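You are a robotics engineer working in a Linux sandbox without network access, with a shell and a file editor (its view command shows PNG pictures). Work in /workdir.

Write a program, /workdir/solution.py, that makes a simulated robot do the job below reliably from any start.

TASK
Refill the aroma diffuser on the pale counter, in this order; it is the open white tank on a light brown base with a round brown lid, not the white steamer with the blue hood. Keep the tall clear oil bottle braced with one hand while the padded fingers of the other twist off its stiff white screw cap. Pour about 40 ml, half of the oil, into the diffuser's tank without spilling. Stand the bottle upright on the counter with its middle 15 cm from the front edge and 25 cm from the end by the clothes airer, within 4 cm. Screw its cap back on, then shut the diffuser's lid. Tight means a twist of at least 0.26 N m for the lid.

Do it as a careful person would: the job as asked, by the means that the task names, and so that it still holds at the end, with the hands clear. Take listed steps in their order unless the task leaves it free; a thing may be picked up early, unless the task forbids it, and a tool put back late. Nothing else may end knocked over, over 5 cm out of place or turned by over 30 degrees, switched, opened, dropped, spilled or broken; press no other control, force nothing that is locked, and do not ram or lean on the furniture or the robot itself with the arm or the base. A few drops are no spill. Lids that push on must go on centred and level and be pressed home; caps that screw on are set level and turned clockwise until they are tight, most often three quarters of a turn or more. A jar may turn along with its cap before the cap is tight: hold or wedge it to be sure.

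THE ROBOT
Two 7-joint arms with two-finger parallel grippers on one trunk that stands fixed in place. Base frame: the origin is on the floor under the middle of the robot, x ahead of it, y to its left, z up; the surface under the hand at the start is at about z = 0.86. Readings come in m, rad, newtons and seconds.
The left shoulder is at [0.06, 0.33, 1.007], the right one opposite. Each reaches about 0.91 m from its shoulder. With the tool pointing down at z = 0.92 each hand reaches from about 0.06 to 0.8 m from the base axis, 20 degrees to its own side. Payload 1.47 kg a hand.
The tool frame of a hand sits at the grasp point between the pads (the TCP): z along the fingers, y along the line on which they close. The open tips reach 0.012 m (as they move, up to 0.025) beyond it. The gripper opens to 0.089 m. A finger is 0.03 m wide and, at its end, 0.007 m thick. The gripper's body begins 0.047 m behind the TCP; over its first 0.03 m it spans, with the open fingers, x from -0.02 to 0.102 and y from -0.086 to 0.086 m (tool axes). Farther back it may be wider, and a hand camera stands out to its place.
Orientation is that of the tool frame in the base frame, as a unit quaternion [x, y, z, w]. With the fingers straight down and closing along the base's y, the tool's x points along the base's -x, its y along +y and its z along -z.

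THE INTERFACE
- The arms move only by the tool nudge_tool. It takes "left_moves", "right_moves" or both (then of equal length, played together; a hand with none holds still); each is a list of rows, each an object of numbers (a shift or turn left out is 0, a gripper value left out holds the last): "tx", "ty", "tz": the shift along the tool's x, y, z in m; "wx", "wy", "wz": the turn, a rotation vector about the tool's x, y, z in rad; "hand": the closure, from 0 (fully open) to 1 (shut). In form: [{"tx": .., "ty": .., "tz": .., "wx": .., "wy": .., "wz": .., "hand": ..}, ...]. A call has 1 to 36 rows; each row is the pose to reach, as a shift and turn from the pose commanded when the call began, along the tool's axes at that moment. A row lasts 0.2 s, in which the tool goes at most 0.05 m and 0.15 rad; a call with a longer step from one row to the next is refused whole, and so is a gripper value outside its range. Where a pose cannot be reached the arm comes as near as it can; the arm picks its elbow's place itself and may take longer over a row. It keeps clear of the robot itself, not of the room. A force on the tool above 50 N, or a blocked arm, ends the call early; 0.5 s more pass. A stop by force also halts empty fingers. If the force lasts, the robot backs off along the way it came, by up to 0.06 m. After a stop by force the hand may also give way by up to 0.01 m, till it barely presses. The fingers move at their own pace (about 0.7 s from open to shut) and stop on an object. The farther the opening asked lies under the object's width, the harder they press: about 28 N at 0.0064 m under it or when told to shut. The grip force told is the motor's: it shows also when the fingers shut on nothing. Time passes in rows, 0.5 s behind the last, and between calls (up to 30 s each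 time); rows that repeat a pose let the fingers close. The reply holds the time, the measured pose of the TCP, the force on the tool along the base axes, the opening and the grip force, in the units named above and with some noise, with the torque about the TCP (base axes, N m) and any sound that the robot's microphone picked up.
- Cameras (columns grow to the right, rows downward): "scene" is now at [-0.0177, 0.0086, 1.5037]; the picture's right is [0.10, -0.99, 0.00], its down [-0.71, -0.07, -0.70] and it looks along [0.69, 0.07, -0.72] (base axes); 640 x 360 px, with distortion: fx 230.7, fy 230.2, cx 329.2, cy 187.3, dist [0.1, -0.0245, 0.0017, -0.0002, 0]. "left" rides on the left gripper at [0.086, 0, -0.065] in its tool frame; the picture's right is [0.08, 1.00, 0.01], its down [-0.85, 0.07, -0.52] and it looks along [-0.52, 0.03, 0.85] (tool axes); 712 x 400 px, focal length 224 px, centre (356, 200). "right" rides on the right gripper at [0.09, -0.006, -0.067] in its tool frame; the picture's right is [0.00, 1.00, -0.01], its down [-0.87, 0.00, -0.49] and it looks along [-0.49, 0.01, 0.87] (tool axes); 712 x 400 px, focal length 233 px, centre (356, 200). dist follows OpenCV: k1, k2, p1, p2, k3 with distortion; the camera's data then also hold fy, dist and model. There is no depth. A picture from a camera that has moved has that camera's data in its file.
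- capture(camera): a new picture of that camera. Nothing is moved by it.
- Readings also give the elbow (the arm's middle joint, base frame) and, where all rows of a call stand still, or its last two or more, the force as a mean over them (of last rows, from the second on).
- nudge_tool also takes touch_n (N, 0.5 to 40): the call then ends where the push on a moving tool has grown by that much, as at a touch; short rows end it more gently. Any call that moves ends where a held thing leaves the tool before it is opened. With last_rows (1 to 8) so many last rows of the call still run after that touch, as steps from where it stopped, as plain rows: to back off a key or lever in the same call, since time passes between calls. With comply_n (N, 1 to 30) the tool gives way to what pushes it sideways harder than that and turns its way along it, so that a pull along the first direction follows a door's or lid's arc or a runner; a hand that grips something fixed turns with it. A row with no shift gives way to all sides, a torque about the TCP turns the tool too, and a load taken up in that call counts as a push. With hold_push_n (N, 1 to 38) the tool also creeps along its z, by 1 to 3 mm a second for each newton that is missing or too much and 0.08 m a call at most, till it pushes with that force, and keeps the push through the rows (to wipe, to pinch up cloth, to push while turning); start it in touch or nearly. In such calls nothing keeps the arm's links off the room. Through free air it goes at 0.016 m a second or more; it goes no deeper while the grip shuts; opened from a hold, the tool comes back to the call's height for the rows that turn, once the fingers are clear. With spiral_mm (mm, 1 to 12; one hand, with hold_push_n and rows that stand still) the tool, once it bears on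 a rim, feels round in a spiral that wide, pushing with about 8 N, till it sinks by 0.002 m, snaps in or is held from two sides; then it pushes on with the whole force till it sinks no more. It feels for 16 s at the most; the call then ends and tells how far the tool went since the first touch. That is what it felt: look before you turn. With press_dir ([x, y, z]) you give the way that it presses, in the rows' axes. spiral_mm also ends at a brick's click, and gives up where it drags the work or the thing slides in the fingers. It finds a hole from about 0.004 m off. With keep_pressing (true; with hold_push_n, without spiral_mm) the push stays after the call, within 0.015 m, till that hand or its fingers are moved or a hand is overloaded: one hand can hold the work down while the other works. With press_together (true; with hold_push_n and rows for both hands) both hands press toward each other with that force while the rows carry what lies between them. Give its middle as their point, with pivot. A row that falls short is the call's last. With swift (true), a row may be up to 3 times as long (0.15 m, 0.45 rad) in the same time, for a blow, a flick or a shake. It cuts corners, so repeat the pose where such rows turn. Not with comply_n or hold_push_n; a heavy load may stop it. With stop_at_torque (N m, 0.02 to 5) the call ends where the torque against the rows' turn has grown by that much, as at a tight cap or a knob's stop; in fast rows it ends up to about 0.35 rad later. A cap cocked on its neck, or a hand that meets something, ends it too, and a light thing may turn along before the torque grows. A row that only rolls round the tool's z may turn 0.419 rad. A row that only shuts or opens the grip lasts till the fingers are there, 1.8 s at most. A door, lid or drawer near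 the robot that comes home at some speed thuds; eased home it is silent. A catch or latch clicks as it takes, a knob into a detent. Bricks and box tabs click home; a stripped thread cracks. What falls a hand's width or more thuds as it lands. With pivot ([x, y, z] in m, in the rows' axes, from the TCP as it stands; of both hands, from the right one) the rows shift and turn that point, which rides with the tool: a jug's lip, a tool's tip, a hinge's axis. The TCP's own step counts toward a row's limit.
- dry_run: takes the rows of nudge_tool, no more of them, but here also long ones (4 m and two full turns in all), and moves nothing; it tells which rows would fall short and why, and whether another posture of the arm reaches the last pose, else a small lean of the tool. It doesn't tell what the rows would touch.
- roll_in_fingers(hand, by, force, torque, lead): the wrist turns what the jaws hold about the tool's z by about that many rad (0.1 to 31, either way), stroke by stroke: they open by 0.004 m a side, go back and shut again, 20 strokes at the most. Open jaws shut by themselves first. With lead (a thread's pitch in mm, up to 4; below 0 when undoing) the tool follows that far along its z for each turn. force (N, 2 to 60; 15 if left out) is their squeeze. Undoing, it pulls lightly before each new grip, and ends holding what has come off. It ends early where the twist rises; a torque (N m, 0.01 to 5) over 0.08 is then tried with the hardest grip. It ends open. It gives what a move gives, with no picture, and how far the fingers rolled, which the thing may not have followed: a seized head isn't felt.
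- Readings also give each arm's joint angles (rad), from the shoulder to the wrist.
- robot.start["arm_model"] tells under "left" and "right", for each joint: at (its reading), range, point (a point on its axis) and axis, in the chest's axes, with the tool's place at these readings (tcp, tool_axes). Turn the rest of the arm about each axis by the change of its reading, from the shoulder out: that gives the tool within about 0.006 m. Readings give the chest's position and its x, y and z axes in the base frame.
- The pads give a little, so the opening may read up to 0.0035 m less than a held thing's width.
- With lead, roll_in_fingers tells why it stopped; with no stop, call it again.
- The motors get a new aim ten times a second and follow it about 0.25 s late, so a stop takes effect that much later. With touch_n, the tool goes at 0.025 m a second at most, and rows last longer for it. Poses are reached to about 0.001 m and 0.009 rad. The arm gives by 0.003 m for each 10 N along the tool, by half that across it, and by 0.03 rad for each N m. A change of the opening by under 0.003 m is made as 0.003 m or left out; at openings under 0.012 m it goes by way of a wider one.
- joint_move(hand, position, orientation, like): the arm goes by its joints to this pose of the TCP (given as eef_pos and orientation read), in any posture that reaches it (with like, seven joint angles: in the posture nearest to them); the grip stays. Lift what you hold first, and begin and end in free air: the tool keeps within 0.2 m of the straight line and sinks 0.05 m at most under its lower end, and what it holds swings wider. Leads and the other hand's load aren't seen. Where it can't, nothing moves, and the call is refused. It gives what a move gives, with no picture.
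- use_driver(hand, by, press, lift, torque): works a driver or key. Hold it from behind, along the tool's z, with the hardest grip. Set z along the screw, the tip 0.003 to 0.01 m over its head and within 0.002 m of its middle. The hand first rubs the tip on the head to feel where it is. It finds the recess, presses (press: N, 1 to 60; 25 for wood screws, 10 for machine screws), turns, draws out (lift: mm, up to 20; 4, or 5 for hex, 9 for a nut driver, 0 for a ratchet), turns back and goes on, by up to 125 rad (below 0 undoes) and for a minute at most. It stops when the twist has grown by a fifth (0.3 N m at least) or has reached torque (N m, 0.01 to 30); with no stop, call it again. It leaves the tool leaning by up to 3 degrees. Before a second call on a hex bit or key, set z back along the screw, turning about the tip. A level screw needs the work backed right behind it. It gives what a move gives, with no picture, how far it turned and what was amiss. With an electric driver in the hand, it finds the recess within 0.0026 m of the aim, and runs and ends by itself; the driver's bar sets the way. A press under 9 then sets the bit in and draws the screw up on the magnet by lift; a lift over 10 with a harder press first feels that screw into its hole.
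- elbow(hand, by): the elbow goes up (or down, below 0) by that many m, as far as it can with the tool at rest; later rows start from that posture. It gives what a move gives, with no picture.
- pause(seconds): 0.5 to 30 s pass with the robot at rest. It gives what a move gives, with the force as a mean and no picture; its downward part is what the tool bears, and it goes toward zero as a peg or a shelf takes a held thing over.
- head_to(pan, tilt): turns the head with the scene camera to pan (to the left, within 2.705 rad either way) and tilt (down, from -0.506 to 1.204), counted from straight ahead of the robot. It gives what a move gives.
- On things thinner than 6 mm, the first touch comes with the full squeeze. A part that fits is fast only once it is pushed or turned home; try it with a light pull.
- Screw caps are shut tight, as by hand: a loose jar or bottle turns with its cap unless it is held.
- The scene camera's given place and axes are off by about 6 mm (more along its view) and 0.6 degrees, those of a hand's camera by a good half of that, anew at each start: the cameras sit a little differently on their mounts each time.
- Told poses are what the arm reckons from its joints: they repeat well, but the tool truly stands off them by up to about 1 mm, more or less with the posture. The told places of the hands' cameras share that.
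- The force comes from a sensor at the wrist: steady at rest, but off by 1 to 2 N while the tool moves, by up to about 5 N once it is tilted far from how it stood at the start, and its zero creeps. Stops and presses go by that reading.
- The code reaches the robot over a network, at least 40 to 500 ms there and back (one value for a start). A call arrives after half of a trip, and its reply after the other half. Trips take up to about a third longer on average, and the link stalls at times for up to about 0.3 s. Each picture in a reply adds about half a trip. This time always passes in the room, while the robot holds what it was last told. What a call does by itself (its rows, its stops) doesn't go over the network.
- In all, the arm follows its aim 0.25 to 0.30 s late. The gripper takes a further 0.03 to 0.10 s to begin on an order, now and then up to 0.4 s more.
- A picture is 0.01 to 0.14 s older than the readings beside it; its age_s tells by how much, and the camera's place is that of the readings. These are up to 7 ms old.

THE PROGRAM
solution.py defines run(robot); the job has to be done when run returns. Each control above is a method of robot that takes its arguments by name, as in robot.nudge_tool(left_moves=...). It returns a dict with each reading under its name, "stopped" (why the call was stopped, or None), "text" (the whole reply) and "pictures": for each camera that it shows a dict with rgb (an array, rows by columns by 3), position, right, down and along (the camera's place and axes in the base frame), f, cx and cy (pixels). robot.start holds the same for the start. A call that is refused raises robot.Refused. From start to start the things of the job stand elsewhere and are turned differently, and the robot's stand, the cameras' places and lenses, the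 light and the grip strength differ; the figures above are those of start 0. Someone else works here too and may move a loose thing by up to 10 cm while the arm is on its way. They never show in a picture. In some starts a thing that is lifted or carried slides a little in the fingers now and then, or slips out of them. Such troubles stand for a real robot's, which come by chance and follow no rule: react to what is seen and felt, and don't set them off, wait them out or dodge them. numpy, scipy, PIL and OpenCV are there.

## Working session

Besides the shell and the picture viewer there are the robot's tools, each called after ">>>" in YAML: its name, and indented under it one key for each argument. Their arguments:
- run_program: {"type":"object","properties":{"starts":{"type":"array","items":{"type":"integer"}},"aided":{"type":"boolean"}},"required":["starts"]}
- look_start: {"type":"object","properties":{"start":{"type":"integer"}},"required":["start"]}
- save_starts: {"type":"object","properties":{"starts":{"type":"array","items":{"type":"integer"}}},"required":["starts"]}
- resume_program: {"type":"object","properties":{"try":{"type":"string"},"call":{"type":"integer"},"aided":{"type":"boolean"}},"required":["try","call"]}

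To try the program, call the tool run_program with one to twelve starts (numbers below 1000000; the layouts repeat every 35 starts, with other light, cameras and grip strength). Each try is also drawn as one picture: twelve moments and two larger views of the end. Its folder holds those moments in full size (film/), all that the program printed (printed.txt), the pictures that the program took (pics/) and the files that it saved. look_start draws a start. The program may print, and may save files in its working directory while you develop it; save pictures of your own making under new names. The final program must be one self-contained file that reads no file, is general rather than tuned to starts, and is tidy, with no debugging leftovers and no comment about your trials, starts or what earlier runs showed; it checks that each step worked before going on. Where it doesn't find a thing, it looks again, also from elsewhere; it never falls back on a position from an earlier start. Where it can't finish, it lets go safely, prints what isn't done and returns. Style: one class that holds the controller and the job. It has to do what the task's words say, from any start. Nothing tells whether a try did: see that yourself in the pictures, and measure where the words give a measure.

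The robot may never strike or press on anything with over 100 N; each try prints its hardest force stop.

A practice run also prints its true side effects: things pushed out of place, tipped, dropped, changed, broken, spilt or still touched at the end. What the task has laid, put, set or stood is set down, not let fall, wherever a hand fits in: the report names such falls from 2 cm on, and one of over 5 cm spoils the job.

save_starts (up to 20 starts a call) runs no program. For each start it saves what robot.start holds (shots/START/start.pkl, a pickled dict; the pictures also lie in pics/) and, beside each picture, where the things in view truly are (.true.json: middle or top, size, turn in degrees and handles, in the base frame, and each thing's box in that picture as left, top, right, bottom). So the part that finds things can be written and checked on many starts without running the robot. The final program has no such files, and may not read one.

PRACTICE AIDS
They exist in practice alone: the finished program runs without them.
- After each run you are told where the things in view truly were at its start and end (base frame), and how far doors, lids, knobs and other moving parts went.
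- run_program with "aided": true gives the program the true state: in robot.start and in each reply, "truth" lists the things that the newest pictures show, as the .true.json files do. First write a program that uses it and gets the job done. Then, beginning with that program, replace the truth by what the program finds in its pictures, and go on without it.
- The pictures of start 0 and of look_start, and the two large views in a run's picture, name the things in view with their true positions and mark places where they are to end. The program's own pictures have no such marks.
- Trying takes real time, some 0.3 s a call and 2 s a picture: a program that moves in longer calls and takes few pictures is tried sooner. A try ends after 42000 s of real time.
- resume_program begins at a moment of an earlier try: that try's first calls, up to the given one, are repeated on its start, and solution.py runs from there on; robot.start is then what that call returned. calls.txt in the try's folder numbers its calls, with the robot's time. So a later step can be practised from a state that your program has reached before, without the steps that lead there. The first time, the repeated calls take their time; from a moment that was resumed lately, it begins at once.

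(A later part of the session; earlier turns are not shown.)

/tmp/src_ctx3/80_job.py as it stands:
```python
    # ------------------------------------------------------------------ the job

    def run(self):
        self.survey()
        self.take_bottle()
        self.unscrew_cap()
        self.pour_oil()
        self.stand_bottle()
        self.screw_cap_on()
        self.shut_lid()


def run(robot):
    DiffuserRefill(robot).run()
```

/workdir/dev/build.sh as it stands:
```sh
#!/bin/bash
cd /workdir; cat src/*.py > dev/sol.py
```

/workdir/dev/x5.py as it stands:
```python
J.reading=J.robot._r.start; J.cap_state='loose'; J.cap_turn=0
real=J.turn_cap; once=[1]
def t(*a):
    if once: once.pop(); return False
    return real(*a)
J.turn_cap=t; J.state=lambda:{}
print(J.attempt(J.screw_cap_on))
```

```bash
cd /workdir; cat src/55_cap.py src/80_job.py
```

```text
    # ------------------------------------------------------------------ the cap

    def on_neck(self, rise=0.0):
        """The right hand's pose on the cap of the held bottle, or so far above it."""
        return self.place(self.bottle_pose(), self.neck_offset + (CAP_GRIP_HEIGHT + rise) * UP), self.pointing(140, 90)

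    def holds_cap(self):
        return abs(self.width("right") - 2 * CAP_RADIUS) < 0.003

    def turn_cap(self, sense, torque, wanted):
        """Roll the cap in the fingers; tells whether that ended for the wanted reason."""
        self.reading = self.robot.roll_in_fingers(hand="right", by=12 * sense, force=60, lead=CAP_LEAD * sense, torque=torque)
        self.cap_turn += self.reading["fingers rolled"]
        return wanted in (self.reading["stopped"] or "")

    def undo_cap(self):
        """Turn the cap that is between the fingers off its thread."""
        if not self.turn_cap(-1, 2.0, "come off"):
            raise RuntimeError("the cap did not come off")
        self.cap_state, self.cap_turn = "loose", 0.0
        self.neck_offset = self.place(self.inverse(self.bottle_pose()), self.pose("right")[0]) * [1, 1, 0]
        self.grip("right", 1.0)

    def lift_cap(self):
        if self.shift("right", 0.04 * UP, touch=10):
            self.cap_state = "tight"
            raise RuntimeError("the cap still hangs on its thread")
        if not self.holds_cap():
            raise RuntimeError("the cap has slipped from the fingers")

    def grip_at_neck(self):
        """Close the right hand where the cap sits on the bottle; tells whether it is there."""
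        self.withdraw("right")
        self.travel("right", [self.on_neck(0.05)])
        self.follow("right", [self.on_neck()], 0.05)
        self.grip("right", 1.0)
        if not self.holds_cap():
            self.withdraw("right")
        return self.holds_cap()

    def unscrew_cap(self):
        """Take the cap off. If it had come loose before and isn't on the neck, it has fallen and is fetched later."""
        if self.cap_state == "tight" and not (self.bottle_stands() and self.reaches_cap([self.bottle_pose()[0]])[0]):
            self.lift_bottle()
            self.brace_at_goal()
        if self.grip_at_neck():
            if self.cap_state == "tight":
                self.undo_cap()
            self.lift_cap()
        elif self.cap_state == "tight":
            raise RuntimeError("the fingers missed the cap")
        self.hold_cap_aside()
        self.cap_state = "off"

    def hold_cap_aside(self):
        """Keep the cap upright out of the way, with the diffuser in view beside the fingers."""
        place = self.on_counter(0.2, 0.6, 0.28)
        azimuths = self.azimuth(self.diffuser[:3] - place) + np.array([135, 125, 115, 100])
        self.travel("right", [(place, axes) for axes in self.pointing(azimuths, 90)], speed=0.12)

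    def put_cap_down(self, azimuths=(60, 30, 90), dip=90):
        """Set the cap on the counter with the hand pointing this way."""
        self.travel("right", [(self.on_counter(*CAP_SPOT, 0.06), axes) for axes in self.pointing(azimuths, dip)])
        self.raise_elbow("right")
        self.shift("right", -0.05 * UP, speed=0.015, touch=3)
        self.grip("right", 0.0)
        self.shift("right", 0.06 * UP)

    def look_down(self, place, height):
        """A view of the right camera straight down on a place from this height, if the hand has room there."""
        eye, mount = np.r_[place[:2], self.corner[2] + height], self.inverse(self.mounts["right"])[0]
        way, room = self.best_way("right", [(eye - axes @ mount, axes) for axes in self.pointing([60, 20, 100, -20], 60)])
        if room > -0.005:
            self.follow("right", way)
        return self.look("right")

    def find_cap(self):
        """Centre and axis of the cap that lies on the counter, and the views that show it."""
        for depth, along in ((0.22, 0.45), (0.2, 0.68), (0.2, 0.28), (0.36, 0.52), (0.1, 0.55), (0.15, 0.88)):
            centre, _, match = self.spot_cap(self.look_down(self.on_counter(depth, along), 0.4))
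            if match > 0.2:
                clear = self.azimuth(self.on_counter(*CAP_SPOT) - centre)
                views = [self.look_down(centre + 0.1 * self.heading(clear + side), 0.28) for side in (-45, 45)]
                centre, axis, match = self.fit_cap(views, centre, 0.04)
                if match > 0.5:
                    return centre, axis, views
        raise RuntimeError("the fallen cap was not found")

    def cap_grips(self, centre, axis):
        """Tool axes that have room at the fallen cap; first come those from which raising the fingers rights it."""
        if abs(axis[2]) > 0.5:
            aims = self.grid([90] if axis[2] > 0 else [115, 105, 90], [70, 100, 40, 130, 10, 160, -20])
        else:
            along = self.azimuth(axis) + np.array([0, -15, 15])
            aims = np.vstack([self.grid([110, 90], along), self.grid([90], np.r_[along + 180, along + 90, along - 90])])
        axes = self.pointing(aims[:, 1], aims[:, 0])
        balls = centre + 0.01 * UP + OPEN_HAND_BALLS[:, :3] @ axes.swapaxes(1, 2)
        room = np.min(self.room_distance(balls, self.neighbours) - OPEN_HAND_BALLS[:, 3], 1)
        return axes[room > min(room.max() - 0.002, 0.003)]

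    def pick_cap_up(self):
        """Take the cap off the counter, after a close look at which way round it is; gives its axis in the hand."""
        self.grip("right", 0.0)
        centre, axis, views = self.find_cap()
        above = np.r_[centre[:2], self.corner[2] + 0.068]
        for _ in range(2):
            axis = self.closed_end(views, centre, axis)
            self.travel("right", [(above, axes) for axes in self.cap_grips(centre, axis)])
            views.append(self.look("right"))
            centre, _, match = self.fit_cap(views[-1:], centre)
        if match > 0.35:
            self.grip("right", CLOSURE_ROUND_CAP)
            if not self.shift("right", -0.04 * UP, touch=5):
                self.grip("right", 1.0)
            self.shift("right", 0.04 * UP, speed=0.06)
        return axis @ self.pose("right")[1]

    def fetch_cap(self):
        """Pick the fallen cap up; until it is upright, it is turned and set down again in the clear."""
        self.lift_bottle()
        self.travel("left", [(self.on_counter(0.18, 0.09, 0.2), self.pointing(USUAL_AZIMUTH["left"]))], speed=0.1)
        for _ in range(6):
            toward_camera, _, toward_tips = self.pick_cap_up()
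            if not self.holds_cap():
                if 0.02 < self.width("right") < 0.05:
                    self.put_cap_down()
            elif toward_tips < -0.9:
                return self.hold_cap_aside()
            elif toward_camera < -0.5:
                self.put_cap_down((170, 10), 90)
            else:
                self.put_cap_down((105, 95, 85), 25)
                self.unwind_right_arm()
        raise RuntimeError("the fallen cap could not be picked up")

    def seat_cap(self):
        """Lower the cap over the neck and let it settle. Where it lands on the rim, the torque tells which way to go."""
        offset = self.neck_offset
        self.travel("right", [self.on_neck(0.05)], speed=0.12)
        for _ in range(10):
            self.follow("right", [self.on_neck(0.042)], 0.05, rest=3)
            free = np.array(self.reading["right_ft_torque"])
            self.follow("right", [self.on_neck(-0.014)], 0.01, touch=5)
            if not self.holds_cap():
                raise RuntimeError("the cap has slipped from the fingers")
            if self.pose("right")[0][2] < self.on_neck(0.013)[0][2]:
                self.cap_state = "loose"
                self.grip("right", CLOSURE_ROUND_CAP)
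                self.follow("right", [self.on_neck(0.002)], 0.03)
                return
            self.shift("right", -0.005 * UP, speed=0.01, rest=3)
            lean = np.cross(UP, np.array(self.reading["right_ft_torque"]) - free)
            self.shift("right", 0.01 * UP, speed=0.03)
            self.neck_offset = self.neck_offset + 0.0015 * self.unit(lean) @ self.bottle_pose()[1]
        self.neck_offset = offset
        self.shift("right", 0.03 * UP)
        self.put_cap_down()
        raise RuntimeError("the cap does not go over the neck")

    def screw_cap_on(self):
        """Seat the cap and turn it tight; one that binds early or never sits askew and is set down, to be taken anew."""
        if self.bottle_stands() and not self.holds_cap():
            self.cap_state = "loose" if self.grip_at_neck() else "off"
        if not (self.bottle_stands() and self.holds_cap()):
            self.stand_bottle()
        if self.cap_state == "off":
            self.seat_cap()
        binds = self.turn_cap(1, CAP_TORQUE, "rose to the torque")
        if not binds or self.cap_turn < 2.5:
            if binds:
                self.undo_cap()
            else:
                self.grip_at_neck()
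            self.lift_cap()
            self.cap_state, self.cap_turn = "off", 0.0
            self.put_cap_down()
            raise RuntimeError("the cap sits askew")
        self.neighbours += self.bottle_columns()
        self.cap_state, self.held = "tight", None

    # ------------------------------------------------------------------ the job

    def check_bottle_place(self):
        """See that the bottle still stands at its place, and put it back there if it has been moved."""
        goal = self.on_counter(*GOAL)
        for _ in range(3):
            self.withdraw("right")
            foot, _ = self.find_bottle()
            if np.linalg.norm(foot - goal) < 0.025:
                return
            self.move_by_cap(foot, goal, 0)
        raise RuntimeError("the bottle stands too far from its place")

    def let_go(self):
        """Set down what the hands hold and take them clear, as far as that can be done."""
        for hand in HANDS[::-1]:
            try:
                if hand == "right" and self.cap_state == "off" and self.holds_cap():
                    self.put_cap_down()
                if hand == "left" and self.held and not self.bottle_stands():
                    self.set_bottle_down()
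                self.withdraw(hand)
            except (RuntimeError, self.robot.Refused) as trouble:
                print(f"The {hand} hand could not be taken clear: {trouble}")

    def attempt(self, step):
        """Do a step, anew from where things are if it goes wrong; gives the last trouble if it never works."""
        for _ in range(8):
            try:
                return step()
            except (RuntimeError, self.robot.Refused) as error:
                trouble = str(error)
        return trouble

    def run(self):
        steps = (("find the things", self.survey), ("brace the bottle", self.take_bottle),
                 ("unscrew the cap", self.unscrew_cap), ("pour the oil", self.pour_oil),
                 ("stand the bottle", self.stand_bottle), ("screw the cap on", self.screw_cap_on),
                 ("shut the lid", self.shut_lid), ("check the bottle's place", self.check_bottle_place))
        for index, (_, step) in enumerate(steps):
            trouble = self.attempt(step)
            if trouble:
                self.let_go()
                print(f"Not done: {', '.join(name for name, _ in steps[index:])}. Reason: {trouble}")
                return
        print(f"Done; about {self.oil:.0f} ml of oil are left in the bottle.")


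def run(robot):
    DiffuserRefill(robot).run()
```

View /workdir/runs/036_start4/film.png

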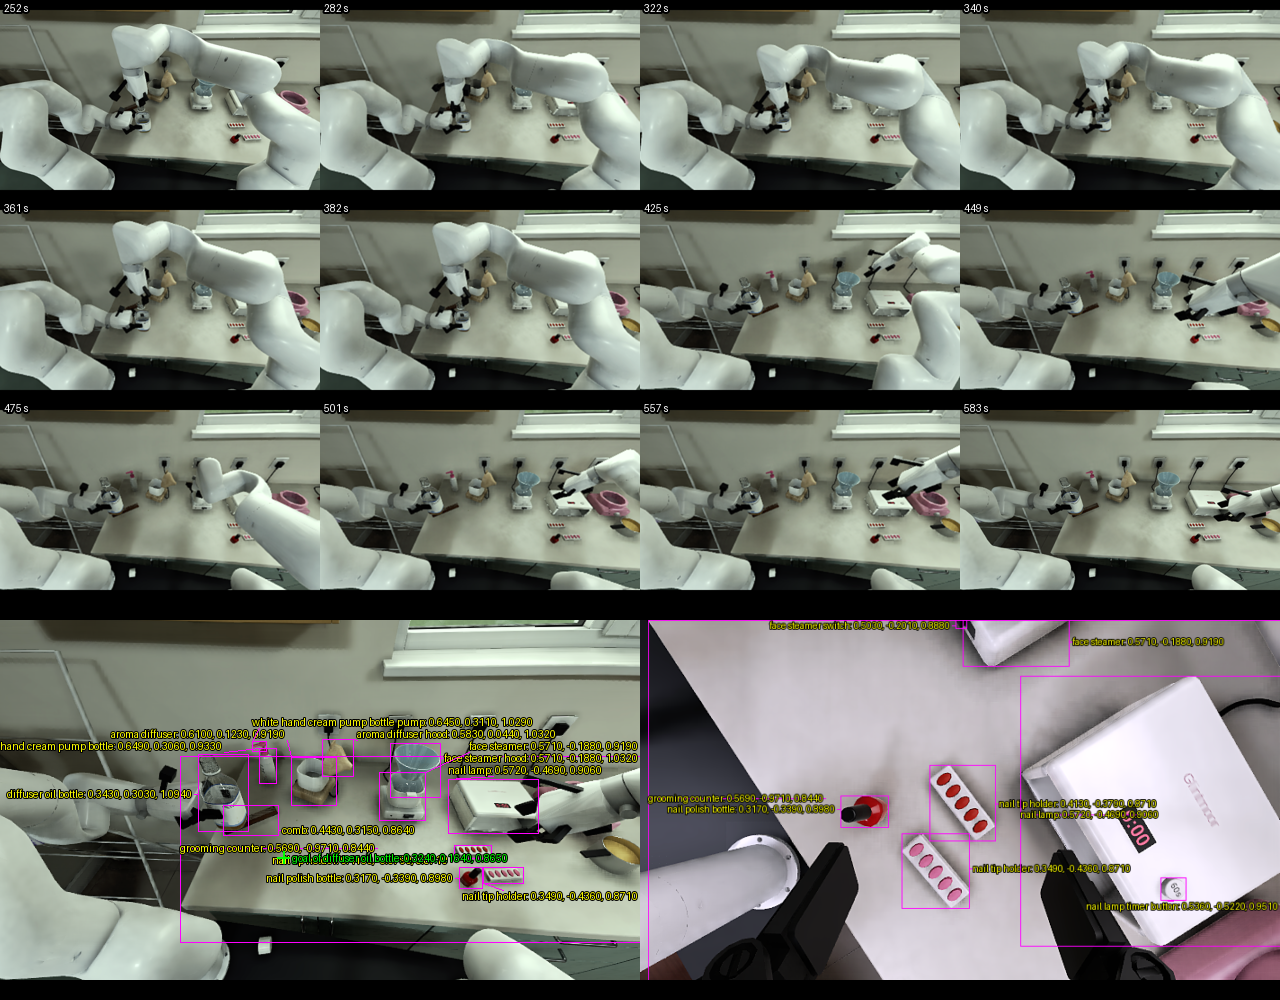

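```bash
cd /workdir; cat src/58_oil.py src/60_pour.py src/70_lid.py; cat runs/036_start4/printed.txt | tail
```

```text
    # ------------------------------------------------------------------ the oil

    def gauge_oil(self, view):
        """The volume in the tilted bottle, from the oil's edge against the label; None where no edge shows."""
        up = self.bottle_pose()[1][2]
        wall = self.outline(INNER_HALF, 0, BODY_SQUARENESS, 120)
        lowest = np.min(wall @ up)
        rise = (wall @ up - lowest) / up[2]
        edge, tips = (wall - rise[:, None] * UP)[rise < 0.025], np.arange(0.035, 0.125, 0.0002)
        pixels = self.project(view, self.place(view["bottle"], edge + tips[:, None, None] * UP))
        yellow = np.nan_to_num(self.sample(view["raw_warm"] / 2 - view["raw_pink"], pixels))
        yellow = np.clip(yellow - np.percentile(yellow[-200:], 40), 0, 0.2).mean(1)
        steps = yellow[:-20] - yellow[20:]
        if steps.max() < 0.04:
            return None
        across = np.arange(-0.0395, 0.04, 0.001)
        floor = self.grid(across, across, [0])
        floor = floor[np.linalg.norm(floor, BODY_SQUARENESS, 1) < INNER_HALF]
        return np.maximum(tips[steps.argmax() + 10] - INNER_FLOOR - (floor @ up - lowest) / up[2], 0).sum()

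    def measure_oil(self):
        """Hold the bottle ready, let the oil settle and gauge it; what is expected counts as one more reading."""
        self.lift_bottle()
        self.travel("left", [self.chain(self.ready_pose(), self.inverse(self.held))], speed=0.12, spin=30)
        self.reading = self.robot.pause(seconds=1.5)
        volumes = [self.gauge_oil(self.check_hold()) for _ in range(2)]
        self.oil = np.median([self.oil] + [volume for volume in volumes if volume is not None])

    # ------------------------------------------------------------------ pouring

    def pour_poses(self, plans, tilts):
        """Bottle poses (plan, step) with the mouth over the tank.

        A plan is (azimuth of the pour, the bottle's yaw from that, the mouth's height over the rim,
        its shifts away from the lid and short of the middle, and the bow of the way there in x, y, z).
        """
        toward, tilts = self.heading(plans[:, :1]), np.asarray(tilts, float)[None]
        axes = self.turn(np.cross(UP, toward), tilts) @ self.turn(UP, plans[:, :1] + plans[:, 1:2])
        rim = self.place(self.diffuser_poses(self.diffuser)[0], [-1, 0, 0] * plans[:, None, 3:4] + RIM_HEIGHT * UP)
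        away = np.maximum(POUR_START - tilts, 0)[..., None] * 0.002
        mouth = rim + (plans[:, None, 2:3] + away) * UP - (plans[:, None, 4:5] + away) * toward
        return mouth - MOUTH_HEIGHT * axes[..., 2], axes

    def pour_course(self, plans, tilts, steps=9):
        """Bottle poses (plan, step) from the present one, tilted straight ahead, to the tank and through these tilts."""
        share, bottle = np.arange(1, steps + 1) / steps, self.bottle_pose()
        first = self.azimuth(bottle[1][:, 2])
        pour = first + (plans[:, :1] - first) * share
        axes = self.turn(np.cross(UP, self.heading(pour)), CARRY_TILT) @ self.turn(UP, pour + plans[:, 1:2] * share)
        grasp = GRASP_HEIGHT * UP, np.eye(3)
        start, end = self.chain(bottle, grasp)[0], self.chain(self.pour_poses(plans, [CARRY_TILT]), grasp)[0]
        way = start + (end - start) * share[:, None] + plans[:, None, 5:] * np.sin(np.pi * share)[:, None]
        carried = way - GRASP_HEIGHT * axes[..., 2], axes
        return [np.concatenate(parts, 1) for parts in zip(carried, self.pour_poses(plans, tilts))]

    def plan_pour(self):
        """The plan that leaves room for hand and bottle and keeps the mouth low over the tank's middle."""
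        def room(plans, first=0):
            paths = self.chain(self.pour_course(plans, [POUR_START, 107]), self.inverse(self.held))
            return self.rate_paths("left", paths, self.loaded_balls(), self.neighbours, first=first)

        def score(plans, first=0):
            plans[:, 2:5] = np.clip(plans[:, 2:5], [0.042, 0, 0.008], [0.1, 0.014, 0.022])
            return (np.minimum(room(plans, first), 0.02) - plans[:, 2:5] @ [0.15, 0.4, 0] - 0.4 * np.abs(plans[:, 4] - 0.012)
                    - 0.01 * np.linalg.norm(plans[:, 5:], axis=1) - 5e-5 * np.abs(self.wrap(plans[:, 1], 90)))

        plans = self.grid(np.arange(-170, 130, 10), np.arange(-105, 106, 15), [0.045, 0.09], [0.008], [0.014], [0], [0], [0])
        plans[:, 0] -= plans[:, 1]
        bows = self.grid([0], [0], [0], [0], [0], [0, -0.07, -0.14], [0, -0.08, 0.08, 0.16], [0.01, 0.06, 0.11])
        values, found = score(plans, -3), []
        for _ in range(8):
            plan = plans[values.argmax()]
            values[np.abs(plans[:, :2] - plan[:2]).max(1) < 20] = -np.inf
            plan, _ = self.search(lambda rows: score(rows, -3), plan, [8, 10, 0.015, 0.005, 0.004, 0, 0, 0], 8, 64)
            plan = plan + bows[score(plan + bows).argmax()]
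            found.append(self.search(score, plan, [2, 3, 0.004, 0.002, 0.002, 0.03, 0.03, 0.02], 8, 64))
            if found[-1][1] > 0.01:
                break
        plan = max(found, key=lambda pair: pair[1])[0][None]
        return plan, room(plan)[0]

    def loaded_balls(self):
        return np.vstack([OPEN_HAND_BALLS, np.c_[self.place(self.held, BOTTLE_BALLS[:, :3]), BOTTLE_BALLS[:, 3]]])

    def carry(self, poses, spin):
        """Move the held bottle through these poses; gives those of the hand."""
        course = [self.chain(pose, self.inverse(self.held)) for pose in poses]
        self.follow("left", course, 0.12, spin)
        return course

    def ready_pose(self):
        """The bottle in the free air over the front of the counter, tilted straight ahead."""
        axes = self.turn(UP, USUAL_AZIMUTH["left"]) @ self.turn([0, 1, 0], CARRY_TILT)
        return self.on_counter(0.14, 0.26, 0.2) - GRASP_HEIGHT * axes[:, 2], axes

    def pour_oil(self):
        """Gauge the oil, pour, and gauge again until enough has gone."""
        self.measure_oil()
        if self.oil_to_keep is None:
            self.oil_to_keep = self.oil - (DOSE + self.oil / 2) / 2
        tilt, tipped = EMPTY_TILT - self.oil_to_keep / KEPT_PER_DEGREE, True
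        for _ in range(5):
            if self.oil < self.oil_to_keep + DOSE_TOLERANCE:
                return
            self.raise_elbow("left")
            false_alarm = not self.update_diffuser(("scene", "right")) and not tipped
            tipped = self.visit_tank(tilt, watchful=not false_alarm)
            self.measure_oil()
            if tipped:
                tilt += np.clip((self.oil - self.oil_to_keep - DOSE_TOLERANCE) / KEPT_PER_DEGREE, 0.2, 2)
        raise RuntimeError("too little oil has gone into the tank")

    def visit_tank(self, tilt, watchful):
        """Carry the bottle to the tank, tip it to this tilt and bring it back the way it came.

        Gives False, with nothing poured, if the bottle slid far in the fingers or the diffuser moved meanwhile.
        """
        plan, room = self.plan_pour()
        if room < -0.005:
            raise RuntimeError("there is no room to pour")
        way = list(zip(*(part[0] for part in self.pour_course(plan, [82, POUR_START, tilt]))))
        mouth, passed = self.place(self.held, MOUTH_HEIGHT * UP), [self.pose("left")]
        try:
            for leg, spin in ((way[:5], 30), (way[5:-3], 30), (way[-3:-1], 20)):
                passed += self.carry(leg, spin)
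                self.check_hold()
                slid = np.linalg.norm(self.place(self.held, MOUTH_HEIGHT * UP) - mouth) > 0.015
                if slid or (watchful and self.diffuser_seems_moved()):
                    return False
            self.tip(*way[-2:])
            return True
        finally:
            self.follow("left", passed[::-1], 0.12, 25)

    def tip(self, ready, pouring):
        self.oil = self.oil_to_keep
        self.carry([pouring], 6)
        self.reading = self.robot.pause(seconds=1.6)
        self.carry([ready], 25)

    def stand_bottle(self):
        """Stand the open bottle at its place; a fallen cap is taken out of the way first."""
        if not self.holds_cap():
            self.fetch_cap()
        self.brace_at_goal()

    def brace_at_goal(self):
        """Set the bottle down at its place, let it settle on its foot and hold it again."""
        self.set_bottle_down()
        self.grip("left", 0.0)
        self.grip("left", 1.0)
        self.held = self.held[0], self.frame([1, 0, 0], self.held[1][:, 0])
        self.check_hold()
        foot, axes = self.bottle_pose()
        if not self.holds_bottle() or np.linalg.norm(foot - self.on_counter(*GOAL)) > 0.02 or axes[2, 2] < 0.998:
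            raise RuntimeError("the bottle does not stand at its place")

    def set_bottle_down(self):
        axes = self.pointing(USUAL_AZIMUTH["left"])
        self.travel("left", [(self.on_counter(*GOAL, 0.025) - axes @ self.held[0], axes)], speed=0.1, spin=30)
        self.raise_elbow("left")
        if not self.shift("left", -0.04 * UP, speed=0.01, touch=4):
            raise RuntimeError("the bottle did not meet the counter")

    # ------------------------------------------------------------------ the diffuser's lid

    def lid_push(self, side, skew, dip, on_shoulder):
        """The tool's axes, the spot to push in the lid's axes, and where the edge of the shut fingertips meets it."""
        axes = self.pointing(self.diffuser[3] + 90 * side + skew, dip)
        if on_shoulder:
            return axes, LID_SHOULDER * [1, -side, 1], axes @ [np.copysign(TIP_HALF, dip - 45), 0, SHUT_TIP]
        level, ahead = axes[2, 0], np.cross(UP, axes[:, 1])
        lowest = min(5 * level, 1) * (TIP_HALF * axes[:, 0] + 0.008 * (2 * level ** 2 - 1) * ahead)
        return axes, LID_TAB, SHUT_TIP * axes[:, 2] - lowest

    def lid_poses(self, push, angles):
        axes, spot, edge = push
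        return [(self.place(self.lid_pose(angle), spot + 0.007 * self.heading(180, -angle)) - edge, axes) for angle in angles]

    def behind_lid(self):
        return min(self.diffuser[4] + 18, LID_OPEN + 11)

    def lid_stations(self, push):
        """The hand's way to behind the open lid, by a place from which its camera sees the diffuser."""
        (behind, axes), = self.lid_poses(push, [self.behind_lid()])
        return [(behind + 0.07 * UP - 0.06 * axes[:, 2] * [1, 1, 0], axes), (behind + 0.035 * UP, axes), (behind, axes)]

    def plan_lid(self):
        """The room, the hand, its push and its way to the lid.

        It should point nearly along the hinge and push the tab. Where its knuckles would then
        meet the lid's spout, it pushes the lid's near shoulder.
        """
        options = self.grid([-1, 1], np.arange(-64, 65, 8), np.arange(10, 91, 10), [0, 1])
        pushes, angles = [self.lid_push(*option) for option in options], [75, 50, 25, 0]
        courses = [self.lid_stations(push) + self.lid_poses(push, angles) for push in pushes]
        positions, axes = (np.array([[pose[part] for pose in course] for course in courses]) for part in (0, 1))
        centres = positions[:, :, None] + SHUT_HAND_BALLS[:, :3] @ axes.swapaxes(2, 3)
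        spout = np.min([self.lid_distance(centres[:, step], angle) - SHUT_HAND_BALLS[:, 3]
                        for step, angle in enumerate([self.diffuser[4]] * 3 + angles)], (0, 2))
        askew = np.abs(axes[:, 0, :, 2] @ self.heading(self.diffuser[3]))
        merits = 2 * np.minimum(spout, 0.002) - 0.03 * askew + np.abs(options) @ [0, -1.5e-4, 2e-5, -0.025]
        found = []
        for hand in HANDS:
            ways, choice, detour = self.ways(hand, [course[0] for course in courses], rises=(0.03,))
            paths = [np.concatenate(parts, 1) for parts in zip(ways, (positions[choice], axes[choice]))]
            room = np.minimum(self.rate_paths(hand, ways, OPEN_HAND_BALLS, self.neighbours),
                              self.rate_paths(hand, paths, HAND_BALLS, self.neighbours, lid=False))
            values = np.minimum(room, 0.025) + 3 * np.minimum(room - 0.008, 0) + merits[choice] - detour
            best = values.argmax()
            found.append((values[best], room[best], hand, pushes[choice[best]], list(zip(ways[0][best], ways[1][best]))))
        return max(found, key=lambda entry: entry[0])[1:]

    def inspect_lid(self):
        """Take both hands clear and see the lid; tells whether it is shut."""
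        for hand in HANDS[::-1]:
            self.withdraw(hand)
        self.find_diffuser([self.look(camera) for camera in CAMERAS], lid_angles=(0, 40))
        return self.diffuser[4] < 5

    def shut_lid(self):
        """Push the lid down with shut fingertips, and press it lightly on the rim."""
        if self.inspect_lid():
            return
        room, hand, push, way = self.plan_lid()
        if room < -0.005:
            raise RuntimeError("the lid is out of reach")
        self.follow(hand, way)
        planned = self.diffuser
        self.find_diffuser([self.look(camera) for camera in HANDS])
        if self.differs(planned):
            raise RuntimeError("the diffuser has moved")
        self.grip(hand, 1.0)
        self.follow(hand, self.lid_stations(push)[1:2])
        arc = self.lid_poses(push, np.linspace(self.behind_lid(), 8, 14))
        if not self.follow(hand, arc, 0.04, touch=6):
            self.follow(hand, self.lid_poses(push, [0, -4]), 0.008, touch=5)
        reached = np.argmin([np.linalg.norm(position - self.pose(hand)[0]) for position, _ in arc])
        self.follow(hand, [(position + 0.015 * UP, axes) for position, axes in arc[reached::-1]] + way[-1:], 0.1)
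        self.follow(hand, [*way[::-1], self.post(hand)])
        if not self.inspect_lid():
            raise RuntimeError("the lid is still open")

the fallen cap was not found
calls 293 t 583.3
```

```bash
cd /workdir/dev; ./build.sh; cp sol.py ../solution.py; cp sol.py v037.py; cd ..; python -m py_compile solution.py; python -m pyflakes solution.py 2>/dev/null; grep -n "open(\|pickle\|truth" solution.py; diff <(cat dev/v028.py) solution.py | head -150
```

```text
64a65
> CLOSURE_ROUND_CAP = 0.35
550,551c551,552
<         """The cap's axis, turned toward its closed end; the open one looks dark inside."""
<         view = max(views, key=lambda entry: abs(axis @ (entry["position"] - centre)))
---
>         """The cap's axis, turned toward its closed end; that is evenly lit, while the open one darkens inward."""
>         view = max(views, key=lambda entry: abs(axis @ self.unit(entry["position"] - centre)))
553,555c554,556
<         end = self.place((centre, self.frame(axis, self.heading(45, 45))), self.outline(0.007, CAP_LENGTH / 2))
<         inside, around = (np.median(self.read(view, "light", points)) for points in (end, centre + self.outline(0.04, 0)))
<         return -axis if inside < around - 0.42 else axis
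---
>         end = np.vstack([self.outline(radius, CAP_LENGTH / 2) for radius in (0.004, 0.009, 0.013)])
>         light = self.read(view, "light", self.place((centre, self.frame(axis, self.heading(45, 45))), end))
>         return -axis if np.ptp(np.percentile(light, [10, 90])) > 0.45 else axis
1054c1055
<         """Centre and axis, toward the closed end, of the cap that lies on the counter."""
---
>         """Centre and axis of the cap that lies on the counter, and the views that show it."""
1062c1063
<                     return centre, self.closed_end(views, centre, axis)
---
>                     return centre, axis, views
1078c1079
<         """Take the cap off the counter; gives its axis in the hand."""
---
>         """Take the cap off the counter, after a close look at which way round it is; gives its axis in the hand."""
1080c1081
<         centre, axis = self.find_cap()
---
>         centre, axis, views = self.find_cap()
1082,1083c1083,1089
<         self.travel("right", [(above, axes) for axes in self.cap_grips(centre, axis)])
<         if self.fit_cap([self.look("right")], centre)[2] > 0.35:
---
>         for _ in range(2):
>             axis = self.closed_end(views, centre, axis)
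>             self.travel("right", [(above, axes) for axes in self.cap_grips(centre, axis)])
>             views.append(self.look("right"))
>             centre, _, match = self.fit_cap(views[-1:], centre)
>         if match > 0.35:
>             self.grip("right", CLOSURE_ROUND_CAP)
1108c1114
<         """Lower the cap over the neck. Where it lands on the rim, the torque tells which way to go."""
---
>         """Lower the cap over the neck and let it settle. Where it lands on the rim, the torque tells which way to go."""
1118a1125,1126
>                 self.grip("right", CLOSURE_ROUND_CAP)
>                 self.follow("right", [self.on_neck(0.002)], 0.03)
1130c1138
<         """Seat the cap and turn it tight; one that binds too early sits askew and is taken off again."""
---
>         """Seat the cap and turn it tight; one that binds early or never sits askew and is set down, to be taken anew."""
1137,1140c1145,1150
<         if not self.turn_cap(1, CAP_TORQUE, "rose to the torque"):
<             raise RuntimeError("the cap does not get tight")
<         if self.cap_turn < 2.5:
<             self.undo_cap()
---
>         binds = self.turn_cap(1, CAP_TORQUE, "rose to the torque")
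>         if not binds or self.cap_turn < 2.5:
>             if binds:
>                 self.undo_cap()
>             else:
>                 self.grip_at_neck()
1142c1152,1153
<             self.cap_state = "off"
---
>             self.cap_state, self.cap_turn = "off", 0.0
>             self.put_cap_down()
1298c1309
<         self.held = self.held[0], self.frame([1, 0, 0], UP)
---
>         self.held = self.held[0], self.frame([1, 0, 0], self.held[1][:, 0])
1417c1428
<         for _ in range(5):
---
>         for _ in range(8):
```

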